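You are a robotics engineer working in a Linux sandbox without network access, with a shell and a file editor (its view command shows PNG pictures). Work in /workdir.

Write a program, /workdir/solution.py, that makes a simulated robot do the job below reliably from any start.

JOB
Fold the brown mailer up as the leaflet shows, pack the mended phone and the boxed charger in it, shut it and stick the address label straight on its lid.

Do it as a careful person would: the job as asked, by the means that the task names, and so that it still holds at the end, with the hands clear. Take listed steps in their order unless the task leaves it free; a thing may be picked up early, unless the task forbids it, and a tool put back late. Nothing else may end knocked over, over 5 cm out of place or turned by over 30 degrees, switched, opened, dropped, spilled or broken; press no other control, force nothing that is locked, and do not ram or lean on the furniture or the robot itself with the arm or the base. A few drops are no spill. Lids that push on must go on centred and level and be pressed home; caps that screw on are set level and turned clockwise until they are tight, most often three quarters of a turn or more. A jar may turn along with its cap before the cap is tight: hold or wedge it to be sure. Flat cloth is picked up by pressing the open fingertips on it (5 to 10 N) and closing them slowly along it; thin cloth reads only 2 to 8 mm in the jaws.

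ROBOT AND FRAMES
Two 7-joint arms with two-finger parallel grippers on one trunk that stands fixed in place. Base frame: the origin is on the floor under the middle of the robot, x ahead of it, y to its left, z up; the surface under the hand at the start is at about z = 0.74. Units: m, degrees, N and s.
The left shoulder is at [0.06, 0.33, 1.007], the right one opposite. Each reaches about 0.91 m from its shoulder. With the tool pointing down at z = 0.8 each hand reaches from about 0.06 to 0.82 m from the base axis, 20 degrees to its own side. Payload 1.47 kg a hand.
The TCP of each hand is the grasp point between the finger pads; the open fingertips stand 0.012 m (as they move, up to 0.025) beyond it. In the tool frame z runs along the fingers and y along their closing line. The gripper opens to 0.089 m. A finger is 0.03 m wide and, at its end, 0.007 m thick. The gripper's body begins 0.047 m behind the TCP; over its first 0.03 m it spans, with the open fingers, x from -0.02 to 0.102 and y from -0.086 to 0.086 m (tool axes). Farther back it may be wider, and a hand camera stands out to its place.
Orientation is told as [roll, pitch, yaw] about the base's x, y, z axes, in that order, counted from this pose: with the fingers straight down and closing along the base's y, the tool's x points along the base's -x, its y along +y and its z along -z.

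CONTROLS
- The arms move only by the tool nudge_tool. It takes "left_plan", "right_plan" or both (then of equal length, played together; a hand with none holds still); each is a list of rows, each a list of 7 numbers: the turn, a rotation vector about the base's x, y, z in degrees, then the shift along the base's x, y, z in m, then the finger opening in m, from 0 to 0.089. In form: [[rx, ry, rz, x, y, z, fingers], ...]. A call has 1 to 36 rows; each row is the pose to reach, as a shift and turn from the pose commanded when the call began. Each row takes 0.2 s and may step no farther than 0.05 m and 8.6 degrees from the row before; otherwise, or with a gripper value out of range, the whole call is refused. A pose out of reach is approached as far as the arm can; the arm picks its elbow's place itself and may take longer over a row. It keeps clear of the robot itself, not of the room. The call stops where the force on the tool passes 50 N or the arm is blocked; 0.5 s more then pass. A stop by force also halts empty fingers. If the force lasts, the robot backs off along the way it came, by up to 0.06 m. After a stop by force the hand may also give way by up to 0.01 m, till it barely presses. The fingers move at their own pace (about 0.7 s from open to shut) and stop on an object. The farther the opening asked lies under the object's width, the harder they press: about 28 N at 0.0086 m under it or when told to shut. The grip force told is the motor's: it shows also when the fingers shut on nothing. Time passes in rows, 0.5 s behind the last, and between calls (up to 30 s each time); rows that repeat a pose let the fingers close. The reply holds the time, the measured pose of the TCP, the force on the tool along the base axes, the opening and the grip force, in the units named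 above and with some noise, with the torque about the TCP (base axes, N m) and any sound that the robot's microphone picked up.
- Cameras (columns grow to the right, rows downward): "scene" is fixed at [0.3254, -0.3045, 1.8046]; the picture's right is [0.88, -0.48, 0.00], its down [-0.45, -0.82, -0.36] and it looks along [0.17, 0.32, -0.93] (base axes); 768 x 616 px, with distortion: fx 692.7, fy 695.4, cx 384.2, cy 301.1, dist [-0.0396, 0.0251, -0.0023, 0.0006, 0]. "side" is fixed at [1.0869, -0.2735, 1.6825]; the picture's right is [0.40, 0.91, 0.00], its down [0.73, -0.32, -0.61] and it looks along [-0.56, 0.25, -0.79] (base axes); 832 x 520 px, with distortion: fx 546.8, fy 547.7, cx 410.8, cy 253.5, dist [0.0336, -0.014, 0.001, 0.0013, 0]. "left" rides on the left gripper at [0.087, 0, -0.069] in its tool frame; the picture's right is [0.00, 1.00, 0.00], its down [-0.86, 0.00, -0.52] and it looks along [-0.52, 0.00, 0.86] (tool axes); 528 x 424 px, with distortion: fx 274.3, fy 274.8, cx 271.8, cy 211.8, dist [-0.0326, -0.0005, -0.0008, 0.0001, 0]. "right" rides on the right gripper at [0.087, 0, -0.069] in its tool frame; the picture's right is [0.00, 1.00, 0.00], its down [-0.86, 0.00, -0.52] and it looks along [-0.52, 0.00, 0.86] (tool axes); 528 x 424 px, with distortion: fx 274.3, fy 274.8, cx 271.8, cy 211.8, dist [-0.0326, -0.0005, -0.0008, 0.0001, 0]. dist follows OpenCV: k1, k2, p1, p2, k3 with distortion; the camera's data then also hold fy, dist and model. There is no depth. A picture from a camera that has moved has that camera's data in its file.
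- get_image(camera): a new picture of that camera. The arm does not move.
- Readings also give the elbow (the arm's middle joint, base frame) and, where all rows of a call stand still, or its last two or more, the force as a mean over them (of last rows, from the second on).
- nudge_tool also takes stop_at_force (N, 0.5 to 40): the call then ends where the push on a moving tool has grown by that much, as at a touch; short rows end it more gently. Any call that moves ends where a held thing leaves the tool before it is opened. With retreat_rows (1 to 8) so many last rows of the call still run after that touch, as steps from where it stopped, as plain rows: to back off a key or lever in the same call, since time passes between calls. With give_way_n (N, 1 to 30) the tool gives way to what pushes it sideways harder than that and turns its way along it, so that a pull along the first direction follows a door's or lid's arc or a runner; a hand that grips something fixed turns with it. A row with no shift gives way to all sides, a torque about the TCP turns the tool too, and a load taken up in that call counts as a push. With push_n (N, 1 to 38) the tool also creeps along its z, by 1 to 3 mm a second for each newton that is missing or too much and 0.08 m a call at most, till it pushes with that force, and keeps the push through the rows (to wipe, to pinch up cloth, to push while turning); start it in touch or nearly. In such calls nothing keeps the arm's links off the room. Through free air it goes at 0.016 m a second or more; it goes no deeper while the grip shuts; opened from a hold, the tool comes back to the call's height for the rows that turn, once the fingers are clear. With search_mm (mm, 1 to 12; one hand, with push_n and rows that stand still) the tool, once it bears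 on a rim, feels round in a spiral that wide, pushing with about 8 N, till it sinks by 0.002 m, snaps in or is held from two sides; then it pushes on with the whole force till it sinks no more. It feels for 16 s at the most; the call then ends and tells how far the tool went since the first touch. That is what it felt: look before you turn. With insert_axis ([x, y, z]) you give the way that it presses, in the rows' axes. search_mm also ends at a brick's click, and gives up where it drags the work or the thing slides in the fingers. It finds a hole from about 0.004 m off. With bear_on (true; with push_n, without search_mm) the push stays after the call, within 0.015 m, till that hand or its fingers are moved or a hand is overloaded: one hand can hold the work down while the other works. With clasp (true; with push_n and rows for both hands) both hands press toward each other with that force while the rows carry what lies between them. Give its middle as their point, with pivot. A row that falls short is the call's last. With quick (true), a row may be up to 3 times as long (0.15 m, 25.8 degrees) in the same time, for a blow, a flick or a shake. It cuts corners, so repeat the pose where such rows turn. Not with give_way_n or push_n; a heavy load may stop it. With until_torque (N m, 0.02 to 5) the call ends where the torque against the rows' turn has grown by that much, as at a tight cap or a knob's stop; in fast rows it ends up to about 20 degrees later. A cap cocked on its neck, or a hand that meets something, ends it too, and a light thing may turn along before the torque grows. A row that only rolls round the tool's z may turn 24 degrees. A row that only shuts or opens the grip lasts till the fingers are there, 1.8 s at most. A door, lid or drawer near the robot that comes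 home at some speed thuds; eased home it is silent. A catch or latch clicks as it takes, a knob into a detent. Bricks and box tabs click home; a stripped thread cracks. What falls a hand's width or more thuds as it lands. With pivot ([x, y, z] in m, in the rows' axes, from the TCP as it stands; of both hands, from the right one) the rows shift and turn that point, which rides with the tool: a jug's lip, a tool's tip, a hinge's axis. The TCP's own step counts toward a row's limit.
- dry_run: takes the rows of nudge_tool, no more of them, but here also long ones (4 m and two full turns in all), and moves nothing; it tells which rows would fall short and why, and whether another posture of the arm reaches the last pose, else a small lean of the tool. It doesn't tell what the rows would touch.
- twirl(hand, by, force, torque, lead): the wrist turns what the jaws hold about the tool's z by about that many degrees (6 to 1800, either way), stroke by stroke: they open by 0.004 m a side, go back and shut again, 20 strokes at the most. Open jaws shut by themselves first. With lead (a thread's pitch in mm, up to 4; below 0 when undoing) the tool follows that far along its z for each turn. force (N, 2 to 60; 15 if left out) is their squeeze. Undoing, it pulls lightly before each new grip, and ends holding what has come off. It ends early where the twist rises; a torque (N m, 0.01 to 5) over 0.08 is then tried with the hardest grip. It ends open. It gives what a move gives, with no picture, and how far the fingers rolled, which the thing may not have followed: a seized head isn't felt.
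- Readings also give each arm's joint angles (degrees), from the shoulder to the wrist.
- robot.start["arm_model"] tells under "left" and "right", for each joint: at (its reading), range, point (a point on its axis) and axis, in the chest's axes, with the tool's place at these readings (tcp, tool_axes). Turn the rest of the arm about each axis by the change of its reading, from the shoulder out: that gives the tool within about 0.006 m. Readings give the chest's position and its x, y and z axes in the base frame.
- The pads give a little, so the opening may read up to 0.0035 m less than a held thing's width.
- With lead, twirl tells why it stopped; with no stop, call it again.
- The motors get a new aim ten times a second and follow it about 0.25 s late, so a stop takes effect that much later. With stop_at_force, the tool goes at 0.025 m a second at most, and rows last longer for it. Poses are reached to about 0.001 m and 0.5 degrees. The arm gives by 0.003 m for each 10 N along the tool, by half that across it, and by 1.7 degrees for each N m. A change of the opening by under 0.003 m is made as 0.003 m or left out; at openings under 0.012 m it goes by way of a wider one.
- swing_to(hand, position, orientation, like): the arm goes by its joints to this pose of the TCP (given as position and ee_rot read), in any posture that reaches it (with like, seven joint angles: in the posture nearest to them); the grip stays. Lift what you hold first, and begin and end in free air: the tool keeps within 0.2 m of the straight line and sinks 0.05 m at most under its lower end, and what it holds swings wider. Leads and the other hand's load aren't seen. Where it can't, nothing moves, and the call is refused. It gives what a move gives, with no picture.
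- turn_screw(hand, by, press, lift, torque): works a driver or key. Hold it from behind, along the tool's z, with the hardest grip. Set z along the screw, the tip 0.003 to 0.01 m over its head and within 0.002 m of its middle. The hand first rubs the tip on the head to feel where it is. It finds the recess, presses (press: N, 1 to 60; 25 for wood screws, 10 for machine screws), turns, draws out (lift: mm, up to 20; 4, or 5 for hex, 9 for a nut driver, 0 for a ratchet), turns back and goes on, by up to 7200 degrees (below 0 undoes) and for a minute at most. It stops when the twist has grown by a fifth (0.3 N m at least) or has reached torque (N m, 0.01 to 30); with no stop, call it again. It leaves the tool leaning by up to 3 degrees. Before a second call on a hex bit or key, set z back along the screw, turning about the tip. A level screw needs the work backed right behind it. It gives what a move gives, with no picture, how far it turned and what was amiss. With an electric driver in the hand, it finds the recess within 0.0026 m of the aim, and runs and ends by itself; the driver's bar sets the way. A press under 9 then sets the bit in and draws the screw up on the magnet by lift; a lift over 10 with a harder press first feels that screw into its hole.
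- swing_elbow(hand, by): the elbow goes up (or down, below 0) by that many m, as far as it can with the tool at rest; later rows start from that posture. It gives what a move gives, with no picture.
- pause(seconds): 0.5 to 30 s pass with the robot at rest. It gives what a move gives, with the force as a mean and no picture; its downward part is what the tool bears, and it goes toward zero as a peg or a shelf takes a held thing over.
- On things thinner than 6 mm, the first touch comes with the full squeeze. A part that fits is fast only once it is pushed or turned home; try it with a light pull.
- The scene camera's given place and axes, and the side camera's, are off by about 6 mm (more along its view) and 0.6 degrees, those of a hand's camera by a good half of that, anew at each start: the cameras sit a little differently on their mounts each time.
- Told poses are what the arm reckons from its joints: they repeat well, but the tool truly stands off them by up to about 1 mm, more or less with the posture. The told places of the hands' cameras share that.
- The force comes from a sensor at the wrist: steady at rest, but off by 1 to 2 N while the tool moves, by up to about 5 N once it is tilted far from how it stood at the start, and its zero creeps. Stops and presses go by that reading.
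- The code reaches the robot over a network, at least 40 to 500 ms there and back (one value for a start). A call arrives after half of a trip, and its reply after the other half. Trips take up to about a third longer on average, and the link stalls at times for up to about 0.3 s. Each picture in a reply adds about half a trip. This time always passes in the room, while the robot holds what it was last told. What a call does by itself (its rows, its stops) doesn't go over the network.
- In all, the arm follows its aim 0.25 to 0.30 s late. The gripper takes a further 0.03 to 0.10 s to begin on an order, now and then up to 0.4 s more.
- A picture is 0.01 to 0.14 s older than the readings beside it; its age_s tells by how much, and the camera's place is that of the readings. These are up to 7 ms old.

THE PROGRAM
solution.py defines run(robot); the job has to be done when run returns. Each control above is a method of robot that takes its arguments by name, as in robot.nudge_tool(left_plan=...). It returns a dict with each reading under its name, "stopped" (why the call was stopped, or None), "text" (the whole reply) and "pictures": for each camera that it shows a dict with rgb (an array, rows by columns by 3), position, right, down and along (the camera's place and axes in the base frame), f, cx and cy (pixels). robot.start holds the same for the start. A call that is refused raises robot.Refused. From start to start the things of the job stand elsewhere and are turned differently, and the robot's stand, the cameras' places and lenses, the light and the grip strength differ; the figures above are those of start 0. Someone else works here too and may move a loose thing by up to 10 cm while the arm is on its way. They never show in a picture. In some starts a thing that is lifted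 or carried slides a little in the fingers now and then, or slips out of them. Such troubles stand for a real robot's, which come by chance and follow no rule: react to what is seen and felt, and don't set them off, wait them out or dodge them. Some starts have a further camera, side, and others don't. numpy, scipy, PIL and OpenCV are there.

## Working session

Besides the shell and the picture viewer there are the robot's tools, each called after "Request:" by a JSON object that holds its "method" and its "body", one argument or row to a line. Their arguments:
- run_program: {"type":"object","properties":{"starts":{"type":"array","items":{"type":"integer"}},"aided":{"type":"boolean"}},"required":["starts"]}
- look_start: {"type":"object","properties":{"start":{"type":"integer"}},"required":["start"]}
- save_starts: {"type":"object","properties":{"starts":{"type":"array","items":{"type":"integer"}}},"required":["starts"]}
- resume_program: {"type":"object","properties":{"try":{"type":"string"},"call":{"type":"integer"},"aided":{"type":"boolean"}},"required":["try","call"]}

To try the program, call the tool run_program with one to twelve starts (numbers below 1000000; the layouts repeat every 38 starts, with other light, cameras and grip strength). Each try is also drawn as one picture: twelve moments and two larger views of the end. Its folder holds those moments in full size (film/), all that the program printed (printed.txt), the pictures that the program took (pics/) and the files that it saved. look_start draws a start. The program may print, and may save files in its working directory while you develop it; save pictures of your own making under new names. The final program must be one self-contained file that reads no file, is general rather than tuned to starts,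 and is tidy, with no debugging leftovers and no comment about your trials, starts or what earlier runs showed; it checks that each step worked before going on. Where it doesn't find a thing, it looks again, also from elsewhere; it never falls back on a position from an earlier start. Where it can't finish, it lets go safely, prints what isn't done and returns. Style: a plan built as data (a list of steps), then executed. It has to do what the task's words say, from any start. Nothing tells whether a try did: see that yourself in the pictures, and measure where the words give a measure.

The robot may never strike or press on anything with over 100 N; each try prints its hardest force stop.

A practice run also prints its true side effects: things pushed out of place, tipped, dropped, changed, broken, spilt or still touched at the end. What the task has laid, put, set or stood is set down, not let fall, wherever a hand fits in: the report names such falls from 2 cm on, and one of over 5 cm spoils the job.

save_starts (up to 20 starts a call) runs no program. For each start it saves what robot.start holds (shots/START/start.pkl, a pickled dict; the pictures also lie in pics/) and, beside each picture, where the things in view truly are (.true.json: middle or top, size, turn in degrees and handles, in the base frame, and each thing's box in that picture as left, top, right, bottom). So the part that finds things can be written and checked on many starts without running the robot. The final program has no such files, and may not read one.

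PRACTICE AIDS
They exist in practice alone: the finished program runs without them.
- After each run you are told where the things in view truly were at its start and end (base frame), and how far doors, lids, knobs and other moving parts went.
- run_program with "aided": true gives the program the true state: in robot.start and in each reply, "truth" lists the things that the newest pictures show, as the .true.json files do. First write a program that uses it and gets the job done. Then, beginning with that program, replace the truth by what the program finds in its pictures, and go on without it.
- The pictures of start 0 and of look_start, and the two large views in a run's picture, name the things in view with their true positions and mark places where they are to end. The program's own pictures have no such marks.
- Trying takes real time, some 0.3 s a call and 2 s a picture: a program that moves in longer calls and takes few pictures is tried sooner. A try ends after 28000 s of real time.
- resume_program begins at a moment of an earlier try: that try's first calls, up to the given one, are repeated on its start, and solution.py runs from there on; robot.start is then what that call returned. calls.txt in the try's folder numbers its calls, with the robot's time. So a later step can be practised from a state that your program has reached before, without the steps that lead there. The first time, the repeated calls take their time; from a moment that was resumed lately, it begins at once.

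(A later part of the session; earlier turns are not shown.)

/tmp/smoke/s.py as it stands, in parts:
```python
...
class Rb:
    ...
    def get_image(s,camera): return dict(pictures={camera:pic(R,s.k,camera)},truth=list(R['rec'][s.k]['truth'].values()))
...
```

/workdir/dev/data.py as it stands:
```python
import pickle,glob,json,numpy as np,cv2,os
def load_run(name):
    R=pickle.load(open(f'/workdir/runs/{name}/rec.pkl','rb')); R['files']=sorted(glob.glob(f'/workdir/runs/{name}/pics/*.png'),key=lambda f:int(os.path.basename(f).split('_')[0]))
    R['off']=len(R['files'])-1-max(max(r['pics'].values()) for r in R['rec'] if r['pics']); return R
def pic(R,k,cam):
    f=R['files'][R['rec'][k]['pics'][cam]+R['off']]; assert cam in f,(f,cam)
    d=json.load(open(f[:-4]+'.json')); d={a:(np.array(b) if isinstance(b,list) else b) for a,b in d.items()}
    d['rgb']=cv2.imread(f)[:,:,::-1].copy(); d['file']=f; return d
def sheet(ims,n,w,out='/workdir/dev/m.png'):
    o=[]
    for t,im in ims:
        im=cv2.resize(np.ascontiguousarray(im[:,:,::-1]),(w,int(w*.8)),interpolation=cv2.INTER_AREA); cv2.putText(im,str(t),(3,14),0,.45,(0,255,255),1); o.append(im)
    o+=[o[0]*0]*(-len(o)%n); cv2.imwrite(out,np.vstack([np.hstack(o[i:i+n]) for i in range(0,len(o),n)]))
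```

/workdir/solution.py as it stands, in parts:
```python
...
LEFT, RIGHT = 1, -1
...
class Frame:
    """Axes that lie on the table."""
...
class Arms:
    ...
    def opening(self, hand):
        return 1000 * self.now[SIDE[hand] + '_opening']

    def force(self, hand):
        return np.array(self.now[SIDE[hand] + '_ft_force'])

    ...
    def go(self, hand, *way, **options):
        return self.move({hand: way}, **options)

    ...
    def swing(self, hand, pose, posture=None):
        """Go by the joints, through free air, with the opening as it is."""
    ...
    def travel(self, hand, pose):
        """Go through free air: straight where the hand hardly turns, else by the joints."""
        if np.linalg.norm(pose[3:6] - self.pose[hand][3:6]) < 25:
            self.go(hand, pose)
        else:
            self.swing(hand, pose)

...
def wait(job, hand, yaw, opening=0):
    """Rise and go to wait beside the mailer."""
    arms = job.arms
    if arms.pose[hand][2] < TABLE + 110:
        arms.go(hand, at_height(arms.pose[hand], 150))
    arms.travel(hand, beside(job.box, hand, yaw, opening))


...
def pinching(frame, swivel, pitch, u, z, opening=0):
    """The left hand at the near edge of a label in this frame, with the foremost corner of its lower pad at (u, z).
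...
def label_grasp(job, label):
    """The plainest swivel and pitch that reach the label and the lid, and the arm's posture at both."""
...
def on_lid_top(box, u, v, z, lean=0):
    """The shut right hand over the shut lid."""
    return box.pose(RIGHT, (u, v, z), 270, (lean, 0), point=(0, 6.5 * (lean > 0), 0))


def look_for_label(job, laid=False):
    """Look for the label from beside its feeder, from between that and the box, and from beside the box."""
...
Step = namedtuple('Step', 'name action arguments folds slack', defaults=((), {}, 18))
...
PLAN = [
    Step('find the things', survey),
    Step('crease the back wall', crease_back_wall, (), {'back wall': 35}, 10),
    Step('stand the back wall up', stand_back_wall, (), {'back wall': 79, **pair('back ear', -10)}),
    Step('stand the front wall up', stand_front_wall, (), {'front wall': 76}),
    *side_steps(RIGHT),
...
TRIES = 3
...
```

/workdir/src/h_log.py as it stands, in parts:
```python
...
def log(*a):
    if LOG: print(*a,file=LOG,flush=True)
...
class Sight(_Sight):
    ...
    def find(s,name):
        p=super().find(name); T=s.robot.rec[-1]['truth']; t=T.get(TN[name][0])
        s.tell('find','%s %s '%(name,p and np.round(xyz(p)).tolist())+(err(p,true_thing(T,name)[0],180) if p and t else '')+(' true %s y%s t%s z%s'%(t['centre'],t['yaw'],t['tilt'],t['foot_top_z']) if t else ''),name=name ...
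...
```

```bash
cd /workdir; cat src/h_log.py; cat dev/trial_label.py; cat dev/show.py; ls runs | tail -20; python3 dev/show.py 095_start139 63:slr 64:slr
```

```text
# ======== dev hook: logging and recording
import pickle,time,traceback
LOG=open('log.txt','w') if not globals().get('FAKE') else None
def log(*a):
    if LOG: print(*a,file=LOG,flush=True)
SH={'front wall':'F','back wall':'B','lid':'lid','tuck flap':'tuck','left front ear':'lfe','right front ear':'rfe','left back ear':'lbe','right back ear':'rbe','left outer wall':'lo','left wall top':'lt','left inner wall':'li','right outer wall':'ro','right wall top':'rt','right inner wall':'ri','left lid wing':'lw','right lid wing':'rw'}
TN={'phone':('mended phone',90),'charger':('boxed charger',0),'label':('address label',90)}
def true_frame(T):
    m=T['brown mailer']; yaw=m['yaw']+90
    pts=[(T['brown mailer '+k]['pivot'][:2],v) for k,v in (('left outer wall',(0,.0933)),('right outer wall',(0,-.0933)),('front wall',(-.0515,0)),('back wall',(.0515,0))) if 'pivot' in T.get('brown mailer '+k,{})]+[(m['centre'][:2],(0,0))]
    A=np.array([p for p,_ in pts]); B=np.array([v for _,v in pts])
    if np.ptp(B,axis=0).max()>0.15:
        a=A-A.mean(0); c=B-B.mean(0); yaw=np.degrees(np.arctan2((c[:,0]*a[:,1]-c[:,1]*a[:,0]).sum(),(a*c).sum()))
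    o=1000*(A.mean(0)-rot(Z,yaw)[:2,:2]@B.mean(0))
    return Frame(o[0],o[1],wrap(yaw))
def true_folds(T): return {k:T['brown mailer '+k]['now'] for k in SH if 'now' in T.get('brown mailer '+k,{})}
def true_thing(T,name):
    t=T[TN[name][0]]; return Frame(1000*t['centre'][0],1000*t['centre'][1],wrap(t['yaw']+TN[name][1])),1000*t['foot_top_z'][0]-TABLE
def hands(arms,F):
    out=''
    for h in SIDE:
        p,R=arms.measured(h); out+=' | %s %.0f %.0f %.0f F%.0f %.0f %.0f o%.1f'%(SIDE[h][0],*F.local(p+R[:,2]*finger_length(arms.opening(h))),*arms.force(h),arms.opening(h))
    return out
def err(F,G,per=360): d=G.local(F.origin); return 'e(%.1f %.1f %.1f)'%(d[0],d[1],wrap(F.yaw-G.yaw,per))
def caller():
    return '/'.join(f.name for f in traceback.extract_stack()[-8:-2] if f.name not in('run','attempt','see','<module>','hold','track','grab','find','g','move','go','settle','record','_note','_attempt','pictures'))[-36:]
def xyz(F): return float(F.x),float(F.y),float(F.yaw)
class Spy:
    def __init__(s,r): s.r=r; s.start=r.start; s.Refused=r.Refused; s.calls=0; s.n=0; s.T={}; s.P={}; s.rec=[]; s.states=[]; s.notes=[]
    def __getattr__(s,n):
        f=getattr(s.r,n)
        def g(**k):
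            try: r=f(**k)
            except s.Refused as e:
                if n!='get_image': log('   REFUSED',n,str(e)[:300])
                raise
            s.calls+=1
            if n=='get_image':
                s.T.update({t['name']:t for t in r.get('truth',[])}); s.P[k['camera']]=s.n; s.n+=1
            else:
                notes=[l for l in r['text'].split('\n') if not l.startswith(('clock','left_','right_','chest','left joints','right joints','stops so far','hardest','truth'))]
                if notes: log('   note[%s]:'%caller(),str(notes)[:200])
                if r['left_elbow'][1]>.44: log('   ELBOW',caller(),r['left_elbow'])
            return r
        return g
    def save(s): pickle.dump(dict(rec=s.rec,states=s.states,start={k:v for k,v in s.start.items() if k!='pictures'}),open('rec.pkl','wb'))
MARKS=[]
_fit,_spot=fit,spot
def fit(*a,**k): r=_fit(*a,**k); MARKS.append('%d/%d'%(r.matched,r.seen)); return r
def spot(*a,**k): r=_spot(*a,**k); MARKS.append('s%.2f'%r[1]); return r
_Sight=Sight
class Sight(_Sight):
    def record(s,kind,**extra):
        spy=s.robot; spy.rec.append(dict(kind=kind,where=caller(),pics=spy.P,truth=spy.T,now={k:v for k,v in s.arms.now.items() if k not in('pictures','truth')},prior=xyz(s.box),expected=dict(s.expected),**extra))
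        spy.T,spy.P={},{}; spy.save(); return spy.rec[-1]
    def pictures(s,cameras=CAMERAS):
        v=super().pictures(cameras); s.record('survey' if 'survey' in caller() else 'look'); return v
    def tell(s,kind,extra='',**more):
        r=s.robot.rec[-1]; r.update(more); T=r['truth']; r['kind']=r['kind'] if r['kind']=='survey' else kind; txt='%.0f %.0f %.1f '%xyz(s.box)
        if 'brown mailer' in T:
            F=true_frame(T); TF=true_folds(T); txt='%.0f %.0f %.1f '%xyz(F)+err(s.box,F)+(' TILT%d'%T['brown mailer']['tilt'] if T['brown mailer'].get('tilt',0)>1 else '')
            txt+=''.join(' %s=%.0f'%(SH[k],v)+('/%.0f'%s.folds[k] if abs(s.folds[k]-v)>6 and kind=='track' else '') for k,v in TF.items() if abs(v)>3 or abs(s.folds[k]-v)>6)
        else: txt+=' '.join('%s~%.0f'%(SH[k],v) for k,v in s.folds.items() if abs(v)>3)
        log('%3d %4.0fs %s [%s]'%(len(s.robot.rec)-1,s.arms.now['clock'],kind,r['where']),' '.join(MARKS),extra,txt,hands(s.arms,s.box)); MARKS.clear()
    def survey(s,views):
        try: super().survey(views)
        finally: s.tell('survey','edge %.1f'%s.edge+str({k:np.round(xyz(v)).tolist() for k,v in s.places.items()}))
    def track(s,folds,finished=True):
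        ok=super().track(folds,finished); s.tell('track','' if ok else 'LOST',folds=folds); return ok
    def find(s,name):
        p=super().find(name); T=s.robot.rec[-1]['truth']; t=T.get(TN[name][0])
        s.tell('find','%s %s '%(name,p and np.round(xyz(p)).tolist())+(err(p,true_thing(T,name)[0],180) if p and t else '')+(' true %s y%s t%s z%s'%(t['centre'],t['yaw'],t['tilt'],t['foot_top_z']) if t else ''),name=name); return p
def _note(job,tag):
    if globals().get('FAKE'): return 'style' in tag and G_STYLES.append(tag)
    if 'truth' in job.robot.start and tag in NOTES:
        try: job.robot.get_image(camera='side')
        except job.robot.Refused: job.robot.get_image(camera='scene')
        job.sight.record('note'); T=job.robot.rec[-1]['truth']; t=T.get('address label')
        job.sight.tell('note',tag+(' label %s y%s t%s'%(t['centre'],t['yaw'],t['tilt']) if t and tag in('near','pressed','withdrawn') else ''))
    else: log('     ',tag,hands(job.arms,job.box))
NOTES=('near','withdrawn')
G_STYLES=[]
Job.note=_note
_run=run; _attempt=attempt
def state(job):
    s=job.sight; GR={BASE:'BASE',SIDE_WALL:'SIDE_WALL',FRONT_WALL:'FRONT_WALL'}
    return dict(errors=np.array(s.errors).tolist(),table={k:v.tolist() for k,v in s.table.items()},box=xyz(s.box),edge=float(s.edge),places={k:xyz(v) for k,v in s.places.items()},
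        expected={k:float(v) for k,v in s.expected.items()},folds={k:float(v) for k,v in s.folds.items()},holding=job.holding and (GR[job.holding[0]],job.holding[1]),locked=list(job.locked),
        pose={h:job.arms.pose[h].tolist() for h in SIDE},aim={h:[a.tolist() for a in job.arms.aim[h]] for h in SIDE},now={k:v for k,v in job.arms.now.items() if k not in('pictures','truth','arm_model')})
def attempt(job,step):
    if not globals().get('FAKE'):
        job.robot.states.append(dict(step=step.name,call=job.robot.calls,**state(job))); job.robot.save(); log('==',step.name,'@%d'%job.robot.calls)
    amiss=_attempt(job,step)
    if amiss: log('   AMISS',amiss)
    return amiss
def run(robot):
    t=time.time()
    try: _run(robot if globals().get('FAKE') else Spy(robot))
    except Exception: log(traceback.format_exc()); raise
    log('real',time.time()-t)

def trial(job):
    arms=job.arms; job.sight.box=Frame(490,-24,1.5)
    arms.travel(RIGHT, on_lid_top(job.box, 60, 190, 170, 20))
    wait(job, LEFT, 180)
    swivel,lay=peel_label(job,look_for_label(job))
    log('before',arms.joints(LEFT).round())
    arms.swing(LEFT, pinching(job.box, swivel, 40, -10, 160), lay)
    log('after',arms.joints(LEFT).round(),arms.now['left_elbow'])
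    arms.go(LEFT, pinching(job.box, swivel, 40, -4, 92), step=10, dwell=1)
    job.note('near'); log(arms.joints(LEFT).round())
    job.sight.pictures()
    arms.go(LEFT, pinching(job.box, swivel, 40, -10, 160), step=10, dwell=1)
PLAN[1:]=[Step('trial',trial)]; TRIES=1
import sys; sys.path.insert(0,'/workdir/dev')
from data import *
ims=[]
for a in sys.argv[1:]:
    if '_start' in a: R=load_run(a); run=a; continue
    k,_,cs=a.partition(':'); k=int(k)
    for c in R['rec'][k]['pics']:
        if not cs or (c[0] if c!='side' else 'd') in cs: ims.append((f'{run[-7:]} {k} {c}',pic(R,k,c)['rgb']))
sheet(ims,3,528)
091_start60
091_start66
091_start67
091_start72
092_start38
092_start47
092_start57
092_start67
093_start105
093_start76
093_start93
093_start97
094_start121
094_start125
094_start132
094_start136
095_start133
095_start138
095_start139
095_start142
```

View /workdir/dev/m.png

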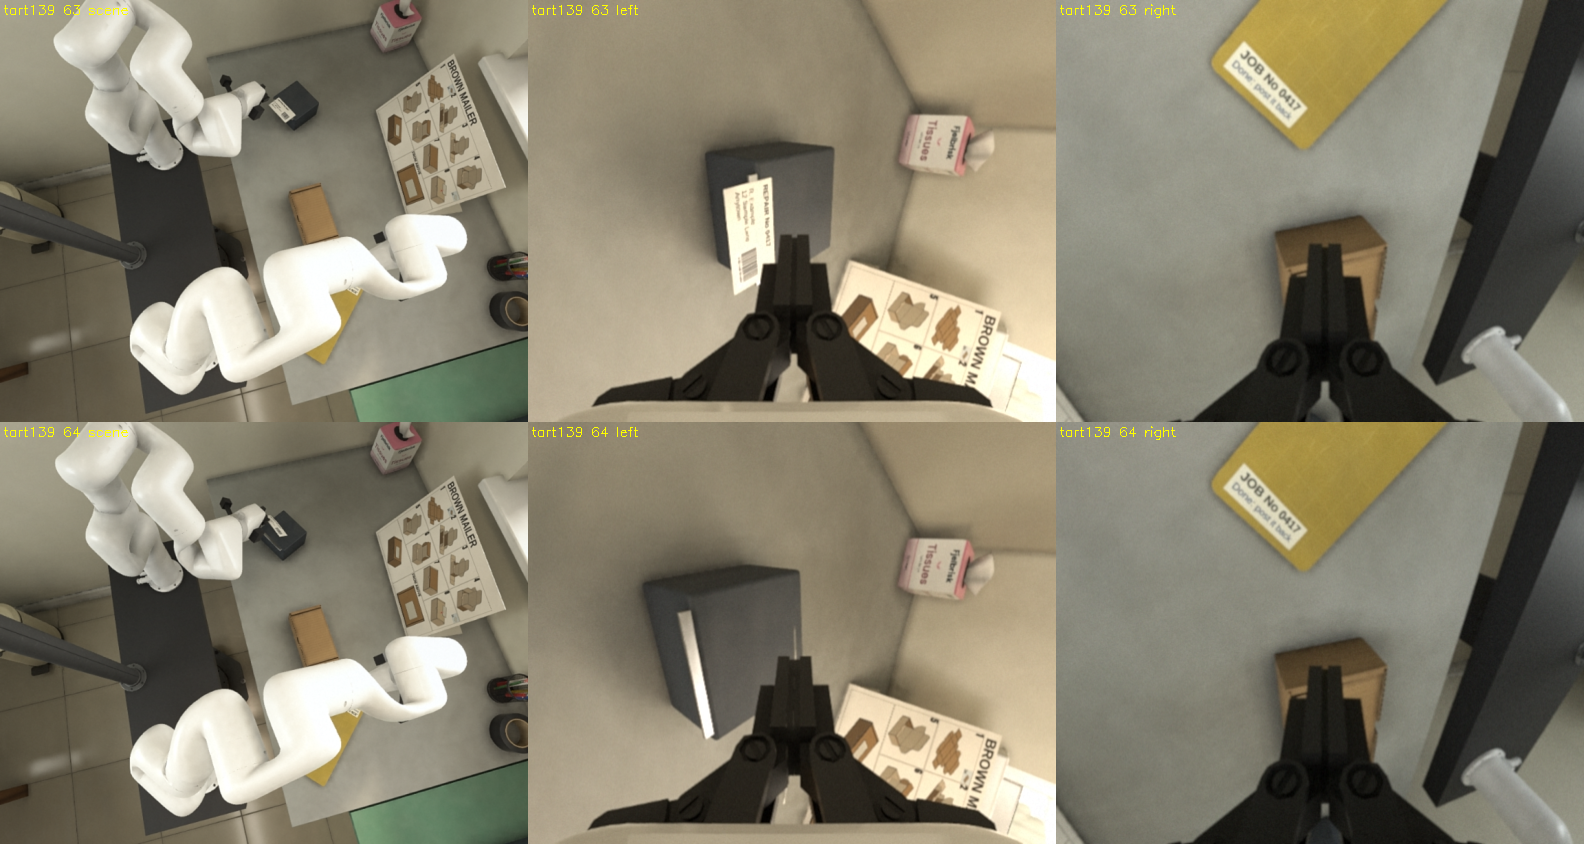

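```bash
cd /workdir; dev/lg 095_start139 220 | tail -22; ls runs/095_start139; grep -n -i -E 'feeder|label' runs/095_start139/*.txt | head -20; tail -50 runs/095_start139/calls.txt | cut -c1-200
```

```text
 56  586s find [pack/hover_over/look_for] s0.84 charger [501.0, -291.0, 134.0] e(-0.2 0.4 0.2) true [0.501, -0.291, 0.756] y134.0 t0 z[0.746, 0.766] 495 -25 0.6 e(-0.0 -0.3 0.0) lw=92 rw=91  | l -20 230 170 F1 0 1 o88.8 
 57  589s find [pack/hover_over] s0.79 charger [501.0, -291.0, 134.0] e(-0.2 0.4 0.1) true [0.501, -0.291, 0.756] y134.0 t0 z[0.746, 0.766] 495 -25 0.6 e(-0.0 -0.3 0.0) lw=92 rw=91  | l -20 230 170 F0 -0 1 o88.8 | r 3 -2
 58  596s track [pack/lay_in_box] 307/318  495 -25 0.0 e(0.0 -0.1 0.7) lw=92 rw=91  | l -19 230 170 F0 0 1 o88.8 | r -26 -181 40 F0 -1 -0 o36.0
   note[pack/lay_in_box/set_down]: ["stopped in row 6 (right hand): the force on the tool changed by as much as was asked; the commanded pose now lies on the row's line, as far along as the tool got"]
 59  606s find [pack/lay_in_box] s0.84 charger [495.0, -24.0, 91.0] e(0.6 -0.0 -0.4) true [0.495, -0.025, 0.769] y91.0 t0 z[0.759, 0.779] 495 -25 0.0 e(0.3 -0.1 0.7) lid=-46 tuck=56 lw=92 rw=91  | l -19 230 170 F0 0 1 o8
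== shut the lid @435
 60  610s track [shut_lid] 437/446  495 -25 0.6 e(-0.2 0.6 -0.2) lw=92 rw=91  | l -20 229 170 F0 0 1 o88.8 | r -25 -201 170 F1 -1 0 o44.1
 61  635s track [] 472/492 365/432 321/380 311/424  492 -25 1.2 e(-1.2 0.6 0.3) lw=92 rw=91  | l 93 169 135 F1 -0 1 o0.0 | r 0 -171 169 F1 -1 -0 o68.4
== lay the label on the lid @452
 62  640s find [lay_label/look_for_label] s0.41 s0.76 label [488.0, 352.0, 25.0] e(0.3 0.8 -0.2) true [0.488, 0.351, 0.815] y-65.0 t0 z[0.815, 0.816] 492 -25 1.0 e(-1.5 0.5 0.6) lid=91 rw=91  | l -39 299 195 F0 0 1 o0.0 
      style 10 40 [ 38.  -2.   0. 158.  97. -49.  50.] [ 65.  31.   0. 105. 114. -57.  27.]  | l -39 299 195 F0 0 1 o0.0 | r 54 -190 172 F0 -1 -0 o0.0
 63  644s find [lay_label/peel_label] s0.70 s0.70 label [488.0, 351.0, 25.0] e(-0.0 0.5 0.2) true [0.488, 0.351, 0.815] y-65.0 t0 z[0.815, 0.816] 492 -25 1.0 e(-1.5 0.5 0.6) lid=91 tuck=88 rw=91  | l -47 385 161 F0 1 0 o
 64  654s find [lay_label/peel_label] s0.48 s0.09 s0.11 label None  true [0.457, 0.336, 0.886] y-68.0 t42 z[0.867, 0.905] 492 -25 1.0 e(-1.5 0.5 0.6) lid=91 tuck=88 rw=91  | l -47 384 161 F0 1 1 o0.3 | r 54 -190 172 F0 -
 65  658s track [lay_label] 242/264  492 -25 1.0 e(-1.4 -0.9 0.5) lid=91 tuck=88 lw=92  | l -11 32 161 F1 1 1 o0.3 | r 54 -189 172 F0 -1 -0 o0.0
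 66  661s note [lay_label]  near label [0.5, -0.027, 0.82] y-89.0 t41 492 -25 1.2 e(-1.4 -0.9 0.2) lid=91 tuck=88 lw=92 rw=91  | l -5 29 93 F1 1 1 o0.3 | r 54 -189 172 F0 -1 -0 o0.0
      pressed  | l -12 30 69 F2 0 -2 o0.3 | r 12 -22 65 F-3 -3 11 o0.0
 67  673s note [lay_label]  withdrawn label [0.496, -0.026, 0.802] y-87.0 t3 492 -25 1.4 e(-1.6 -0.9 0.0) lid=92 tuck=88 lw=92 rw=91  | l -37 30 172 F0 0 1 o14.1 | r 12 -22 64 F-3 -3 11 o0.0
 68  680s find [lay_label/look_for_label] s0.42 s0.12 s0.80 label [497.0, -25.0, 3.0] e(0.6 1.2 -0.1) true [0.496, -0.026, 0.802] y-87.0 t3 z[0.801, 0.804] 492 -25 1.4 e(-1.6 -0.9 0.0) lid=92 tuck=88 lw=92 rw=91  | l -17
== press the label down @489
 69  712s find [press_label/look_for_label] s0.43 s0.12 s0.79 label [499.0, -23.0, 2.0] e(0.0 2.4 -0.6) true [0.499, -0.025, 0.802] y-87.0 t3 z[0.801, 0.803] 491 -26 1.5 F~90 B~91 lid~91 tuck~88 lfe~89 lbe~87 lo~89 lt~88
 70  712s track [press_label] 380/384  495 -23 1.6 e(-0.2 0.8 -0.1) lid=92 tuck=88 lw=92 rw=91  | l -20 117 195 F0 0 0 o0.0 | r -4 -154 150 F1 -1 -0 o0.0
real 1981.4647727012634
calls.txt
film
film.png
log.txt
pics
printed.txt
rec.pkl
solution.py
runs/095_start139/log.txt:2:  3   22s survey [survey] 1507/1555 s0.55 s0.81 s0.56 s0.81 edge 279.5{'board': [456.0, -335.0, 134.0], 'feeder': [531.0, 372.0, 24.0], 'phone': [418.0, -373.0, 224.0], 'charger': [501.0, -291.0, 134.0]} 415 89 -4.0 e(-0.1 0.8 0.5)  | l 119 108 221 F0 0 -0 o88.8 | r 142 -272 220 F0 0 0 o88.8
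runs/095_start139/log.txt:118:== lay the label on the lid @452
runs/095_start139/log.txt:119: 62  640s find [lay_label/look_for_label] s0.41 s0.76 label [488.0, 352.0, 25.0] e(0.3 0.8 -0.2) true [0.488, 0.351, 0.815] y-65.0 t0 z[0.815, 0.816] 492 -25 1.0 e(-1.5 0.5 0.6) B=91 lid=91 rfe=89 rbe=90 lt=89 ro=90 rt=93 ri=86 rw=91  | l -39 299 195 F0 0 1 o0.0 | r 54 -190 172 F0 -1 -0 o0.0
runs/095_start139/log.txt:121: 63  644s find [lay_label/peel_label] s0.70 s0.70 label [488.0, 351.0, 25.0] e(-0.0 0.5 0.2) true [0.488, 0.351, 0.815] y-65.0 t0 z[0.815, 0.816] 492 -25 1.0 e(-1.5 0.5 0.6) B=91 lid=91 tuck=88 rfe=89 rbe=90 ro=90 rt=93 ri=86 rw=91  | l -47 385 161 F0 1 0 o0.0 | r 54 -190 172 F0 -1 -0 o0.0
runs/095_start139/log.txt:122: 64  654s find [lay_label/peel_label] s0.48 s0.09 s0.11 label None  true [0.457, 0.336, 0.886] y-68.0 t42 z[0.867, 0.905] 492 -25 1.0 e(-1.5 0.5 0.6) B=91 lid=91 tuck=88 rfe=89 rbe=90 ro=90 rt=93 ri=86 rw=91  | l -47 384 161 F0 1 1 o0.3 | r 54 -190 172 F0 -1 -0 o0.0
runs/095_start139/log.txt:123: 65  658s track [lay_label] 242/264  492 -25 1.0 e(-1.4 -0.9 0.5) F=89 B=91 lid=91 tuck=88 lfe=89 lbe=90 lo=90 lt=89 li=90 rt=93 lw=92  | l -11 32 161 F1 1 1 o0.3 | r 54 -189 172 F0 -1 -0 o0.0
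runs/095_start139/log.txt:124: 66  661s note [lay_label]  near label [0.5, -0.027, 0.82] y-89.0 t41 492 -25 1.2 e(-1.4 -0.9 0.2) F=89 B=91 lid=91 tuck=88 lfe=89 lo=90 lt=89 li=90 ro=90 rt=93 ri=86 lw=92 rw=91  | l -5 29 93 F1 1 1 o0.3 | r 54 -189 172 F0 -1 -0 o0.0
runs/095_start139/log.txt:126: 67  673s note [lay_label]  withdrawn label [0.496, -0.026, 0.802] y-87.0 t3 492 -25 1.4 e(-1.6 -0.9 0.0) F=89 B=91 lid=92 tuck=88 lfe=89 lo=90 lt=89 li=90 ro=90 rt=93 ri=86 lw=92 rw=91  | l -37 30 172 F0 0 1 o14.1 | r 12 -22 64 F-3 -3 11 o0.0
runs/095_start139/log.txt:127: 68  680s find [lay_label/look_for_label] s0.42 s0.12 s0.80 label [497.0, -25.0, 3.0] e(0.6 1.2 -0.1) true [0.496, -0.026, 0.802] y-87.0 t3 z[0.801, 0.804] 492 -25 1.4 e(-1.6 -0.9 0.0) F=89 B=91 lid=92 tuck=88 lfe=89 lo=90 lt=89 li=90 ro=90 rt=93 ri=86 lw=92 rw=91  | l -17 120 195 F0 0 1 o14.1 | r -10 -199 200 F1 -1 -0 o0.0
runs/095_start139/log.txt:128:== press the label down @489
runs/095_start139/log.txt:129: 69  712s find [press_label/look_for_label] s0.43 s0.12 s0.79 label [499.0, -23.0, 2.0] e(0.0 2.4 -0.6) true [0.499, -0.025, 0.802] y-87.0 t3 z[0.801, 0.803] 491 -26 1.5 F~90 B~91 lid~91 tuck~88 lfe~89 lbe~87 lo~89 lt~88 li~91 lw~93 rfe~89 rbe~87 ro~90 rt~88 ri~91 rw~93  | l -17 120 195 F0 0 0 o0.0 | r 0 -150 150 F1 -1 -0 o0.0
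runs/095_start139/log.txt:130: 70  712s track [press_label] 380/384  495 -23 1.6 e(-0.2 0.8 -0.1) F=89 B=91 lid=92 tuck=88 lo=90 lt=89 li=90 ro=90 rt=93 ri=86 lw=92 rw=91  | l -20 117 195 F0 0 0 o0.0 | r -4 -154 150 F1 -1 -0 o0.0
runs/095_start139/printed.txt:21:lay the label on the lid: done
runs/095_start139/printed.txt:22:The label lies 4 mm off the middle of the lid and 0.9 degrees askew.
runs/095_start139/printed.txt:23:press the label down: done
459 643.6 s swing_to
460 643.7 s get_image
461 643.8 s get_image
462 643.8 s get_image
463 646.9 s nudge_tool
464 648.7 s nudge_tool
465 650.3 s nudge_tool
466 652.9 s nudge_tool
467 654.2 s nudge_tool
468 654.3 s get_image
469 654.4 s get_image
470 654.5 s get_image
471 657.7 s swing_to
472 657.8 s get_image
473 657.9 s get_image
474 658.0 s get_image
475 661.0 s nudge_tool
476 661.1 s get_image
477 663.7 s nudge_tool
478 665.9 s nudge_tool
479 667.8 s nudge_tool
480 669.0 s nudge_tool
481 670.6 s nudge_tool
482 672.8 s nudge_tool
483 672.8 s get_image
484 673.9 s nudge_tool
485 676.6 s nudge_tool
486 679.8 s swing_to
487 679.9 s get_image
488 680.0 s get_image
489 680.0 s get_image
490 681.8 s nudge_tool
491 684.5 s nudge_tool
492 686.5 s nudge_tool
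493 689.1 s nudge_tool
494 691.7 s nudge_tool
495 695.1 s nudge_tool
496 697.7 s nudge_tool
497 700.3 s nudge_tool
498 703.6 s nudge_tool
499 706.2 s nudge_tool
500 708.8 s nudge_tool
501 711.0 s nudge_tool
502 712.0 s nudge_tool
503 712.0 s get_image
504 712.1 s get_image
505 712.2 s get_image
506 712.9 s get_image
507 713.0 s get_image
508 713.1 s get_image
```

```bash
cd /workdir; cat > dev/trial_peel.py <<'EOF'

PEEL=[(-14,80),(-18,86),(-22,92),(-28,101),(-34,110),(-40,118),(-45,160)]
def tlog(job,tag):
    r=job.robot.get_image(camera='scene'); T={t['name']:t for t in r.get('truth',[])}
    f=[t for k,t in T.items() if 'feeder' in k]; l=T.get('address label')
    log(tag,'F',job.arms.force(LEFT),'o%.1f'%job.arms.opening(LEFT),'feeder',f and (f[0]['centre'],f[0]['yaw'],f[0]['tilt']),'label',l and (l['centre'],l['yaw'],l['tilt'],l['foot_top_z']))
def trial(job):
    arms=job.arms; job.sight.box=Frame(490,-24,1.5)
    arms.travel(RIGHT, on_lid_top(job.box, 60, 190, 170, 20))
    wait(job, LEFT, 180)
    label=look_for_label(job)
    swivel, pitch, pick, lay = label_grasp(job, label)
    log('style',swivel,pitch)
    arms.swing(LEFT, pinching(label, swivel, pitch, -45, 160), pick)
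    label=job.find('label')
    at = partial(pinching, label, swivel, pitch)
    arms.go(LEFT, at(-50, 62, 30), at(-14, 62, 30), step=15, dwell=1)
    arms.go(LEFT, at(-14, 72, 24), at(-14, 80, 14), step=4, dwell=1)
    tlog(job,'open')
    arms.go(LEFT, at(-14, 80), dwell=4)
    for p in PEEL:
        arms.go(LEFT, at(*p), step=5, dwell=2); tlog(job,str(p)); job.robot.get_image(camera='left')
PLAN[1:]=[Step('trial',trial)]; TRIES=1
EOF
src/mk h_log.py; cat dev/trial_peel.py >> solution.py
```

```text
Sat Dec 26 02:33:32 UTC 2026
```

Request:
{"method": "run_program", "body": {
  "starts": [139,138,177,105],
  "aided": true
}}

```text
start 139: the program ran to its end; ended at 66 s after 53 calls; force stops 0; side effects: post label is still touched; picture: runs/096_start139/film.png
truly, at the start (base frame, m): brown mailer middle [0.415, 0.089, 0.741], turned -94.0 degrees; mended phone middle [0.417, -0.373, 0.754], turned 134.0 degrees; brown mailer inside top [0.419, 0.089, 0.743], turned -94.0 degrees; boxed charger middle [0.501, -0.291, 0.756], turned 134.0 degrees; address label middle [0.488, 0.351, 0.815], turned -65.0 degrees; brown mailer left outer wall middle [0.423, 0.213, 0.741], turned to -0.0 degrees (shut 90.0, open 0.0); brown mailer left back ear middle [0.502, 0.196, 0.741], turned to 0.0 degrees (shut 90.0, open 0.0); brown mailer back wall middle [0.497, 0.084, 0.741], turned to -0.0 degrees (shut 90.0, open 0.0); brown mailer left wall top middle [0.425, 0.247, 0.741], turned to -0.0 degrees (shut 90.0, open 0.0); brown mailer left front ear middle [0.342, 0.206, 0.741], turned to -0.0 degrees (shut 90.0, open 0.0); brown mailer front wall middle [0.334, 0.094, 0.741], turned to 0.0 degrees (shut 90.0, open 0.0); brown mailer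 left inner wall middle [0.427, 0.28, 0.741], turned to -0.0 degrees (shut 90.0, open 0.0); brown mailer left lid wing middle [0.584, 0.183, 0.741], turned to 0.0 degrees (shut 90.0, open 0.0); brown mailer lid middle [0.577, 0.079, 0.741], turned to -0.0 degrees (shut 90.0, open 0.0); brown mailer right back ear middle [0.489, -0.028, 0.741], turned to 0.0 degrees (shut 90.0, open 0.0); brown mailer right outer wall middle [0.407, -0.035, 0.741], turned to -0.0 degrees (shut 90.0, open 0.0)
truly, at the end (base frame, m): brown mailer middle [0.415, 0.089, 0.741], turned -94.0 degrees; mended phone middle [0.417, -0.373, 0.754], turned 134.0 degrees; brown mailer inside top [0.419, 0.089, 0.743], turned -94.0 degrees; boxed charger middle [0.501, -0.291, 0.756], turned 134.0 degrees; address label middle [0.458, 0.336, 0.897], turned -64.0 degrees; brown mailer left inner wall middle [0.427, 0.28, 0.741], turned to -0.0 degrees (shut 90.0, open 0.0); label feeder middle [0.543, 0.376, 0.777], turned -65.0 degrees; brown mailer left wall top middle [0.425, 0.247, 0.741], turned to -0.0 degrees (shut 90.0, open 0.0); brown mailer left outer wall middle [0.423, 0.213, 0.741], turned to -0.0 degrees (shut 90.0, open 0.0); brown mailer left front ear middle [0.342, 0.206, 0.741], turned to -0.0 degrees (shut 90.0, open 0.0); brown mailer left back ear middle [0.502, 0.196, 0.741], turned to 0.0 degrees (shut 90.0, open 0.0); yellow job board middle [0.457, -0.334, 0.743], turned 134.0 degrees; brown mailer right lid wing middle [0.571, -0.025, 0.741], turned to 0.0 degrees (shut 90.0, open 0.0); brown mailer right inner wall middle [0.403, -0.101, 0.741], turned to -0.0 degrees (shut 90.0, open 0.0); brown mailer right back ear middle [0.489, -0.028, 0.741], turned to 0.0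 degrees (shut 90.0, open 0.0); brown mailer right wall top middle [0.405, -0.069, 0.741], turned to -0.0 degrees (shut 90.0, open 0.0)
truly, parts that move: brown mailer left outer wall turns from 90 (shut) to 0 (open) degrees: -0 at the start, -0 to -0 on the way, -0 at the end; brown mailer left back ear turns from 90 (shut) to 0 (open) degrees: 0 at the start, 0 to 0 on the way, 0 at the end; brown mailer back wall turns from 90 (shut) to 0 (open) degrees: -0 at the start, -0 to -0 on the way, -0 at the end; brown mailer left wall top turns from 90 (shut) to 0 (open) degrees: -0 at the start, -0 to -0 on the way, -0 at the end; brown mailer left front ear turns from 90 (shut) to 0 (open) degrees: -0 at the start, -0 to -0 on the way, -0 at the end; brown mailer front wall turns from 90 (shut) to 0 (open) degrees: 0 at the start, 0 to 0 on the way, 0 at the end; brown mailer left inner wall turns from 90 (shut) to 0 (open) degrees: -0 at the start, -0 to -0 on the way, -0 at the end; brown mailer left lid wing turns from 90 (shut) to 0 (open) degrees: 0 at the start, 0 to 0 on the way, 0 at the end
find the things: done
trial: done

start 138: the program ran to its end; ended at 95 s after 53 calls; force stops 0; side effects: post label is still touched; picture: runs/096_start138/film.png
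truly, at the start (base frame, m): brown mailer middle [0.568, 0.058, 0.741], turned -37.0 degrees; mended phone middle [0.674, -0.211, 0.754], turned 20.0 degrees; brown mailer inside top [0.57, 0.061, 0.743], turned -37.0 degrees; boxed charger middle [0.713, -0.321, 0.756], turned 20.0 degrees; address label middle [0.535, 0.403, 0.815], turned -77.0 degrees; brown mailer left back ear middle [0.527, 0.19, 0.741], turned to 0.0 degrees (shut 90.0, open 0.0); brown mailer left wall top middle [0.442, 0.153, 0.741], turned to -0.0 degrees (shut 90.0, open 0.0); brown mailer left outer wall middle [0.469, 0.132, 0.741], turned to -0.0 degrees (shut 90.0, open 0.0); brown mailer left inner wall middle [0.416, 0.172, 0.741], turned to -0.0 degrees (shut 90.0, open 0.0); brown mailer left lid wing middle [0.582, 0.25, 0.741], turned to 0.0 degrees (shut 90.0, open 0.0); brown mailer back wall middle [0.617, 0.123, 0.741], turned to -0.0 degrees (shut 90.0, open 0.0); brown mailer left front ear middle [0.43, 0.061, 0.741], turned to -0.0 degrees (shut 90.0, open 0.0); brown mailer lid middle [0.666, 0.187, 0.741], turned to -0.0 degrees (shut 90.0, open 0.0); brown mailer front wall middle [0.519, -0.008, 0.741], turned to 0.0 degrees (shut 90.0, open 0.0); label feeder middle [0.594, 0.417, 0.777], turned -77.0 degrees; brown mailer right front ear middle [0.609, -0.074, 0.741], turned to -0.0 degrees (shut 90.0, open 0.0)
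truly, at the end (base frame, m): brown mailer middle [0.568, 0.058, 0.741], turned -37.0 degrees; mended phone middle [0.674, -0.211, 0.754], turned 20.0 degrees; brown mailer inside top [0.57, 0.061, 0.743], turned -37.0 degrees; boxed charger middle [0.713, -0.321, 0.756], turned 20.0 degrees; address label middle [0.504, 0.395, 0.891], turned -78.0 degrees; label feeder middle [0.594, 0.417, 0.777], turned -77.0 degrees; yellow job board middle [0.692, -0.262, 0.743], turned 20.0 degrees; brown mailer right front ear middle [0.609, -0.074, 0.741], turned to -0.0 degrees (shut 90.0, open 0.0); brown mailer left lid wing middle [0.582, 0.25, 0.741], turned to 0.0 degrees (shut 90.0, open 0.0); brown mailer front wall middle [0.519, -0.008, 0.741], turned to 0.0 degrees (shut 90.0, open 0.0); brown mailer left back ear middle [0.527, 0.19, 0.741], turned to 0.0 degrees (shut 90.0, open 0.0); brown mailer right wall top middle [0.694, -0.037, 0.741], turned to -0.0 degrees (shut 90.0, open 0.0); brown mailer right outer wall middle [0.667, -0.017, 0.741], turned to -0.0 degrees (shut 90.0, open 0.0); brown mailer right inner wall middle [0.72, -0.057, 0.741], turned to -0.0 degrees (shut 90.0, open 0.0); brown mailer left inner wall middle [0.416, 0.172, 0.741], turned to -0.0 degrees (shut 90.0, open 0.0); brown mailer left wall top middle [0.442, 0.153, 0.741], turned to -0.0 degrees (shut 90.0, open 0.0)
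truly, parts that move: brown mailer left back ear turns from 90 (shut) to 0 (open) degrees: 0 at the start, 0 to 0 on the way, 0 at the end; brown mailer left wall top turns from 90 (shut) to 0 (open) degrees: -0 at the start, -0 to -0 on the way, -0 at the end; brown mailer left outer wall turns from 90 (shut) to 0 (open) degrees: -0 at the start, -0 to -0 on the way, -0 at the end; brown mailer left inner wall turns from 90 (shut) to 0 (open) degrees: -0 at the start, -0 to -0 on the way, -0 at the end; brown mailer left lid wing turns from 90 (shut) to 0 (open) degrees: 0 at the start, 0 to 0 on the way, 0 at the end; brown mailer back wall turns from 90 (shut) to 0 (open) degrees: -0 at the start, -0 to -0 on the way, -0 at the end; brown mailer left front ear turns from 90 (shut) to 0 (open) degrees: -0 at the start, -0 to -0 on the way, -0 at the end; brown mailer lid turns from 90 (shut) to 0 (open) degrees: -0 at the start, -0 to -0 on the way, -0 at the end
find the things: done
trial: done

start 177: the program ran to its end; ended at 68 s after 53 calls; force stops 0; side effects: post label is still touched; picture: runs/096_start177/film.png
truly, at the start (base frame, m): brown mailer middle [0.415, 0.089, 0.741], turned -94.0 degrees; mended phone middle [0.417, -0.373, 0.754], turned 134.0 degrees; brown mailer inside top [0.419, 0.089, 0.743], turned -94.0 degrees; boxed charger middle [0.501, -0.291, 0.756], turned 134.0 degrees; address label middle [0.488, 0.351, 0.815], turned -65.0 degrees; brown mailer back wall middle [0.497, 0.084, 0.741], turned to -0.0 degrees (shut 90.0, open 0.0); brown mailer left outer wall middle [0.423, 0.213, 0.741], turned to -0.0 degrees (shut 90.0, open 0.0); brown mailer left back ear middle [0.502, 0.196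, 0.741], turned to 0.0 degrees (shut 90.0, open 0.0); brown mailer front wall middle [0.334, 0.094, 0.741], turned to 0.0 degrees (shut 90.0, open 0.0); brown mailer left wall top middle [0.425, 0.247, 0.741], turned to -0.0 degrees (shut 90.0, open 0.0); brown mailer left front ear middle [0.342, 0.206, 0.741], turned to -0.0 degrees (shut 90.0, open 0.0); brown mailer lid middle [0.577, 0.079, 0.741], turned to -0.0 degrees (shut 90.0, open 0.0); brown mailer left lid wing middle [0.584, 0.183, 0.741], turned to 0.0 degrees (shut 90.0, open 0.0); brown mailer left inner wall middle [0.427, 0.28, 0.741], turned to -0.0 degrees (shut 90.0, open 0.0); brown mailer right back ear middle [0.489, -0.028, 0.741], turned to 0.0 degrees (shut 90.0, open 0.0); brown mailer right outer wall middle [0.407, -0.035, 0.741], turned to -0.0 degrees (shut 90.0, open 0.0)
truly, at the end (base frame, m): brown mailer middle [0.415, 0.089, 0.741], turned -94.0 degrees; mended phone middle [0.417, -0.373, 0.754], turned 134.0 degrees; brown mailer inside top [0.419, 0.089, 0.743], turned -94.0 degrees; boxed charger middle [0.501, -0.291, 0.756], turned 134.0 degrees; address label middle [0.46, 0.338, 0.893], turned -66.0 degrees; brown mailer left inner wall middle [0.427, 0.28, 0.741], turned to -0.0 degrees (shut 90.0, open 0.0); label feeder middle [0.543, 0.376, 0.777], turned -65.0 degrees; brown mailer left wall top middle [0.425, 0.247, 0.741], turned to -0.0 degrees (shut 90.0, open 0.0); brown mailer left outer wall middle [0.423, 0.213, 0.741], turned to -0.0 degrees (shut 90.0, open 0.0); brown mailer left front ear middle [0.342, 0.206, 0.741], turned to -0.0 degrees (shut 90.0, open 0.0); brown mailer left back ear middle [0.502, 0.196, 0.741], turned to 0.0 degrees (shut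 90.0, open 0.0); yellow job board middle [0.457, -0.334, 0.743], turned 134.0 degrees; brown mailer right lid wing middle [0.571, -0.025, 0.741], turned to 0.0 degrees (shut 90.0, open 0.0); brown mailer right inner wall middle [0.403, -0.101, 0.741], turned to -0.0 degrees (shut 90.0, open 0.0); brown mailer right back ear middle [0.489, -0.028, 0.741], turned to 0.0 degrees (shut 90.0, open 0.0); brown mailer right wall top middle [0.405, -0.069, 0.741], turned to -0.0 degrees (shut 90.0, open 0.0)
truly, parts that move: brown mailer back wall turns from 90 (shut) to 0 (open) degrees: -0 at the start, -0 to -0 on the way, -0 at the end; brown mailer left outer wall turns from 90 (shut) to 0 (open) degrees: -0 at the start, -0 to -0 on the way, -0 at the end; brown mailer left back ear turns from 90 (shut) to 0 (open) degrees: 0 at the start, 0 to 0 on the way, 0 at the end; brown mailer front wall turns from 90 (shut) to 0 (open) degrees: 0 at the start, 0 to 0 on the way, 0 at the end; brown mailer left wall top turns from 90 (shut) to 0 (open) degrees: -0 at the start, -0 to -0 on the way, -0 at the end; brown mailer left front ear turns from 90 (shut) to 0 (open) degrees: -0 at the start, -0 to -0 on the way, -0 at the end; brown mailer lid turns from 90 (shut) to 0 (open) degrees: -0 at the start, -0 to -0 on the way, -0 at the end; brown mailer left lid wing turns from 90 (shut) to 0 (open) degrees: 0 at the start, 0 to 0 on the way, 0 at the end
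find the things: done
trial: done

start 105: the program ran to its end; ended at 67 s after 53 calls; force stops 0; side effects: post label is still touched; picture: runs/096_start105/film.png
truly, at the start (base frame, m): brown mailer middle [0.535, 0.073, 0.741], turned -145.0 degrees; mended phone middle [0.611, -0.294, 0.754], turned -66.0 degrees; brown mailer inside top [0.537, 0.07, 0.743], turned -145.0 degrees; boxed charger middle [0.504, -0.341, 0.756], turned -66.0 degrees; address label middle [0.51, 0.375, 0.815], turned -94.0 degrees; yellow job board middle [0.561, -0.316, 0.743], turned -66.0 degrees; brown mailer right lid wing middle [0.543, -0.12, 0.741], turned to 0.0 degrees (shut 90.0, open 0.0); brown mailer front wall middle [0.488, 0.14, 0.741], turned to 0.0 degrees (shut 90.0, open 0.0); brown mailer right front ear middle [0.397, 0.075, 0.741], turned to -0.0 degrees (shut 90.0, open 0.0); brown mailer right back ear middle [0.489, -0.057, 0.741], turned to 0.0 degrees (shut 90.0, open 0.0); brown mailer left front ear middle [0.581, 0.204, 0.741], turned to -0.0 degrees (shut 90.0, open 0.0); brown mailer right inner wall middle [0.379, -0.036, 0.741], turned to -0.0 degrees (shut 90.0, open 0.0); brown mailer right outer wall middle [0.433, 0.002, 0.741], turned to -0.0 degrees (shut 90.0, open 0.0); brown mailer right wall top middle [0.406, -0.017, 0.741], turned to -0.0 degrees (shut 90.0, open 0.0); label feeder middle [0.57, 0.371, 0.777], turned -94.0 degrees; brown mailer tuck flap middle [0.672, -0.123, 0.741], turned to -0.0 degrees (shut 90.0, open 0.0)
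truly, at the end (base frame, m): brown mailer middle [0.535, 0.073, 0.741], turned -145.0 degrees; mended phone middle [0.611, -0.294, 0.754], turned -66.0 degrees; brown mailer inside top [0.537, 0.07, 0.743], turned -145.0 degrees; boxed charger middle [0.504, -0.341, 0.756], turned -66.0 degrees; address label middle [0.478, 0.377, 0.888], turned -94.0 degrees; label feeder middle [0.57, 0.371, 0.777], turned -94.0 degrees; brown mailer right lid wing middle [0.543, -0.12, 0.741], turned to 0.0 degrees (shut 90.0, open 0.0); yellow job board middle [0.561, -0.316, 0.743], turned -66.0 degrees; brown mailer tuck flap middle [0.672, -0.123, 0.741], turned to -0.0 degrees (shut 90.0, open 0.0); brown mailer lid middle [0.628, -0.06, 0.741], turned to -0.0 degrees (shut 90.0, open 0.0); brown mailer right back ear middle [0.489, -0.057, 0.741], turned to 0.0 degrees (shut 90.0, open 0.0); brown mailer left front ear middle [0.581, 0.204, 0.741], turned to -0.0 degrees (shut 90.0, open 0.0); brown mailer back wall middle [0.582, 0.006, 0.741], turned to -0.0 degrees (shut 90.0, open 0.0); brown mailer front wall middle [0.488, 0.14, 0.741], turned to 0.0 degrees (shut 90.0, open 0.0); brown mailer right wall top middle [0.406, -0.017, 0.741], turned to -0.0 degrees (shut 90.0, open 0.0); brown mailer right outer wall middle [0.433, 0.002, 0.741], turned to -0.0 degrees (shut 90.0, open 0.0)
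truly, parts that move: brown mailer right lid wing turns from 90 (shut) to 0 (open) degrees: 0 at the start, 0 to 0 on the way, 0 at the end; brown mailer front wall turns from 90 (shut) to 0 (open) degrees: 0 at the start, 0 to 0 on the way, 0 at the end; brown mailer right front ear turns from 90 (shut) to 0 (open) degrees: -0 at the start, -0 to -0 on the way, -0 at the end; brown mailer right back ear turns from 90 (shut) to 0 (open) degrees: 0 at the start, 0 to 0 on the way, 0 at the end; brown mailer left front ear turns from 90 (shut) to 0 (open) degrees: -0 at the start, -0 to -0 on the way, -0 at the end; brown mailer right inner wall turns from 90 (shut) to 0 (open) degrees: -0 at the start, -0 to -0 on the way, -0 at the end; brown mailer right outer wall turns from 90 (shut) to 0 (open) degrees: -0 at the start, -0 to -0 on the way, -0 at the end; brown mailer right wall top turns from 90 (shut) to 0 (open) degrees: -0 at the start, -0 to -0 on the way, -0 at the end
find the things: done
trial: done
```

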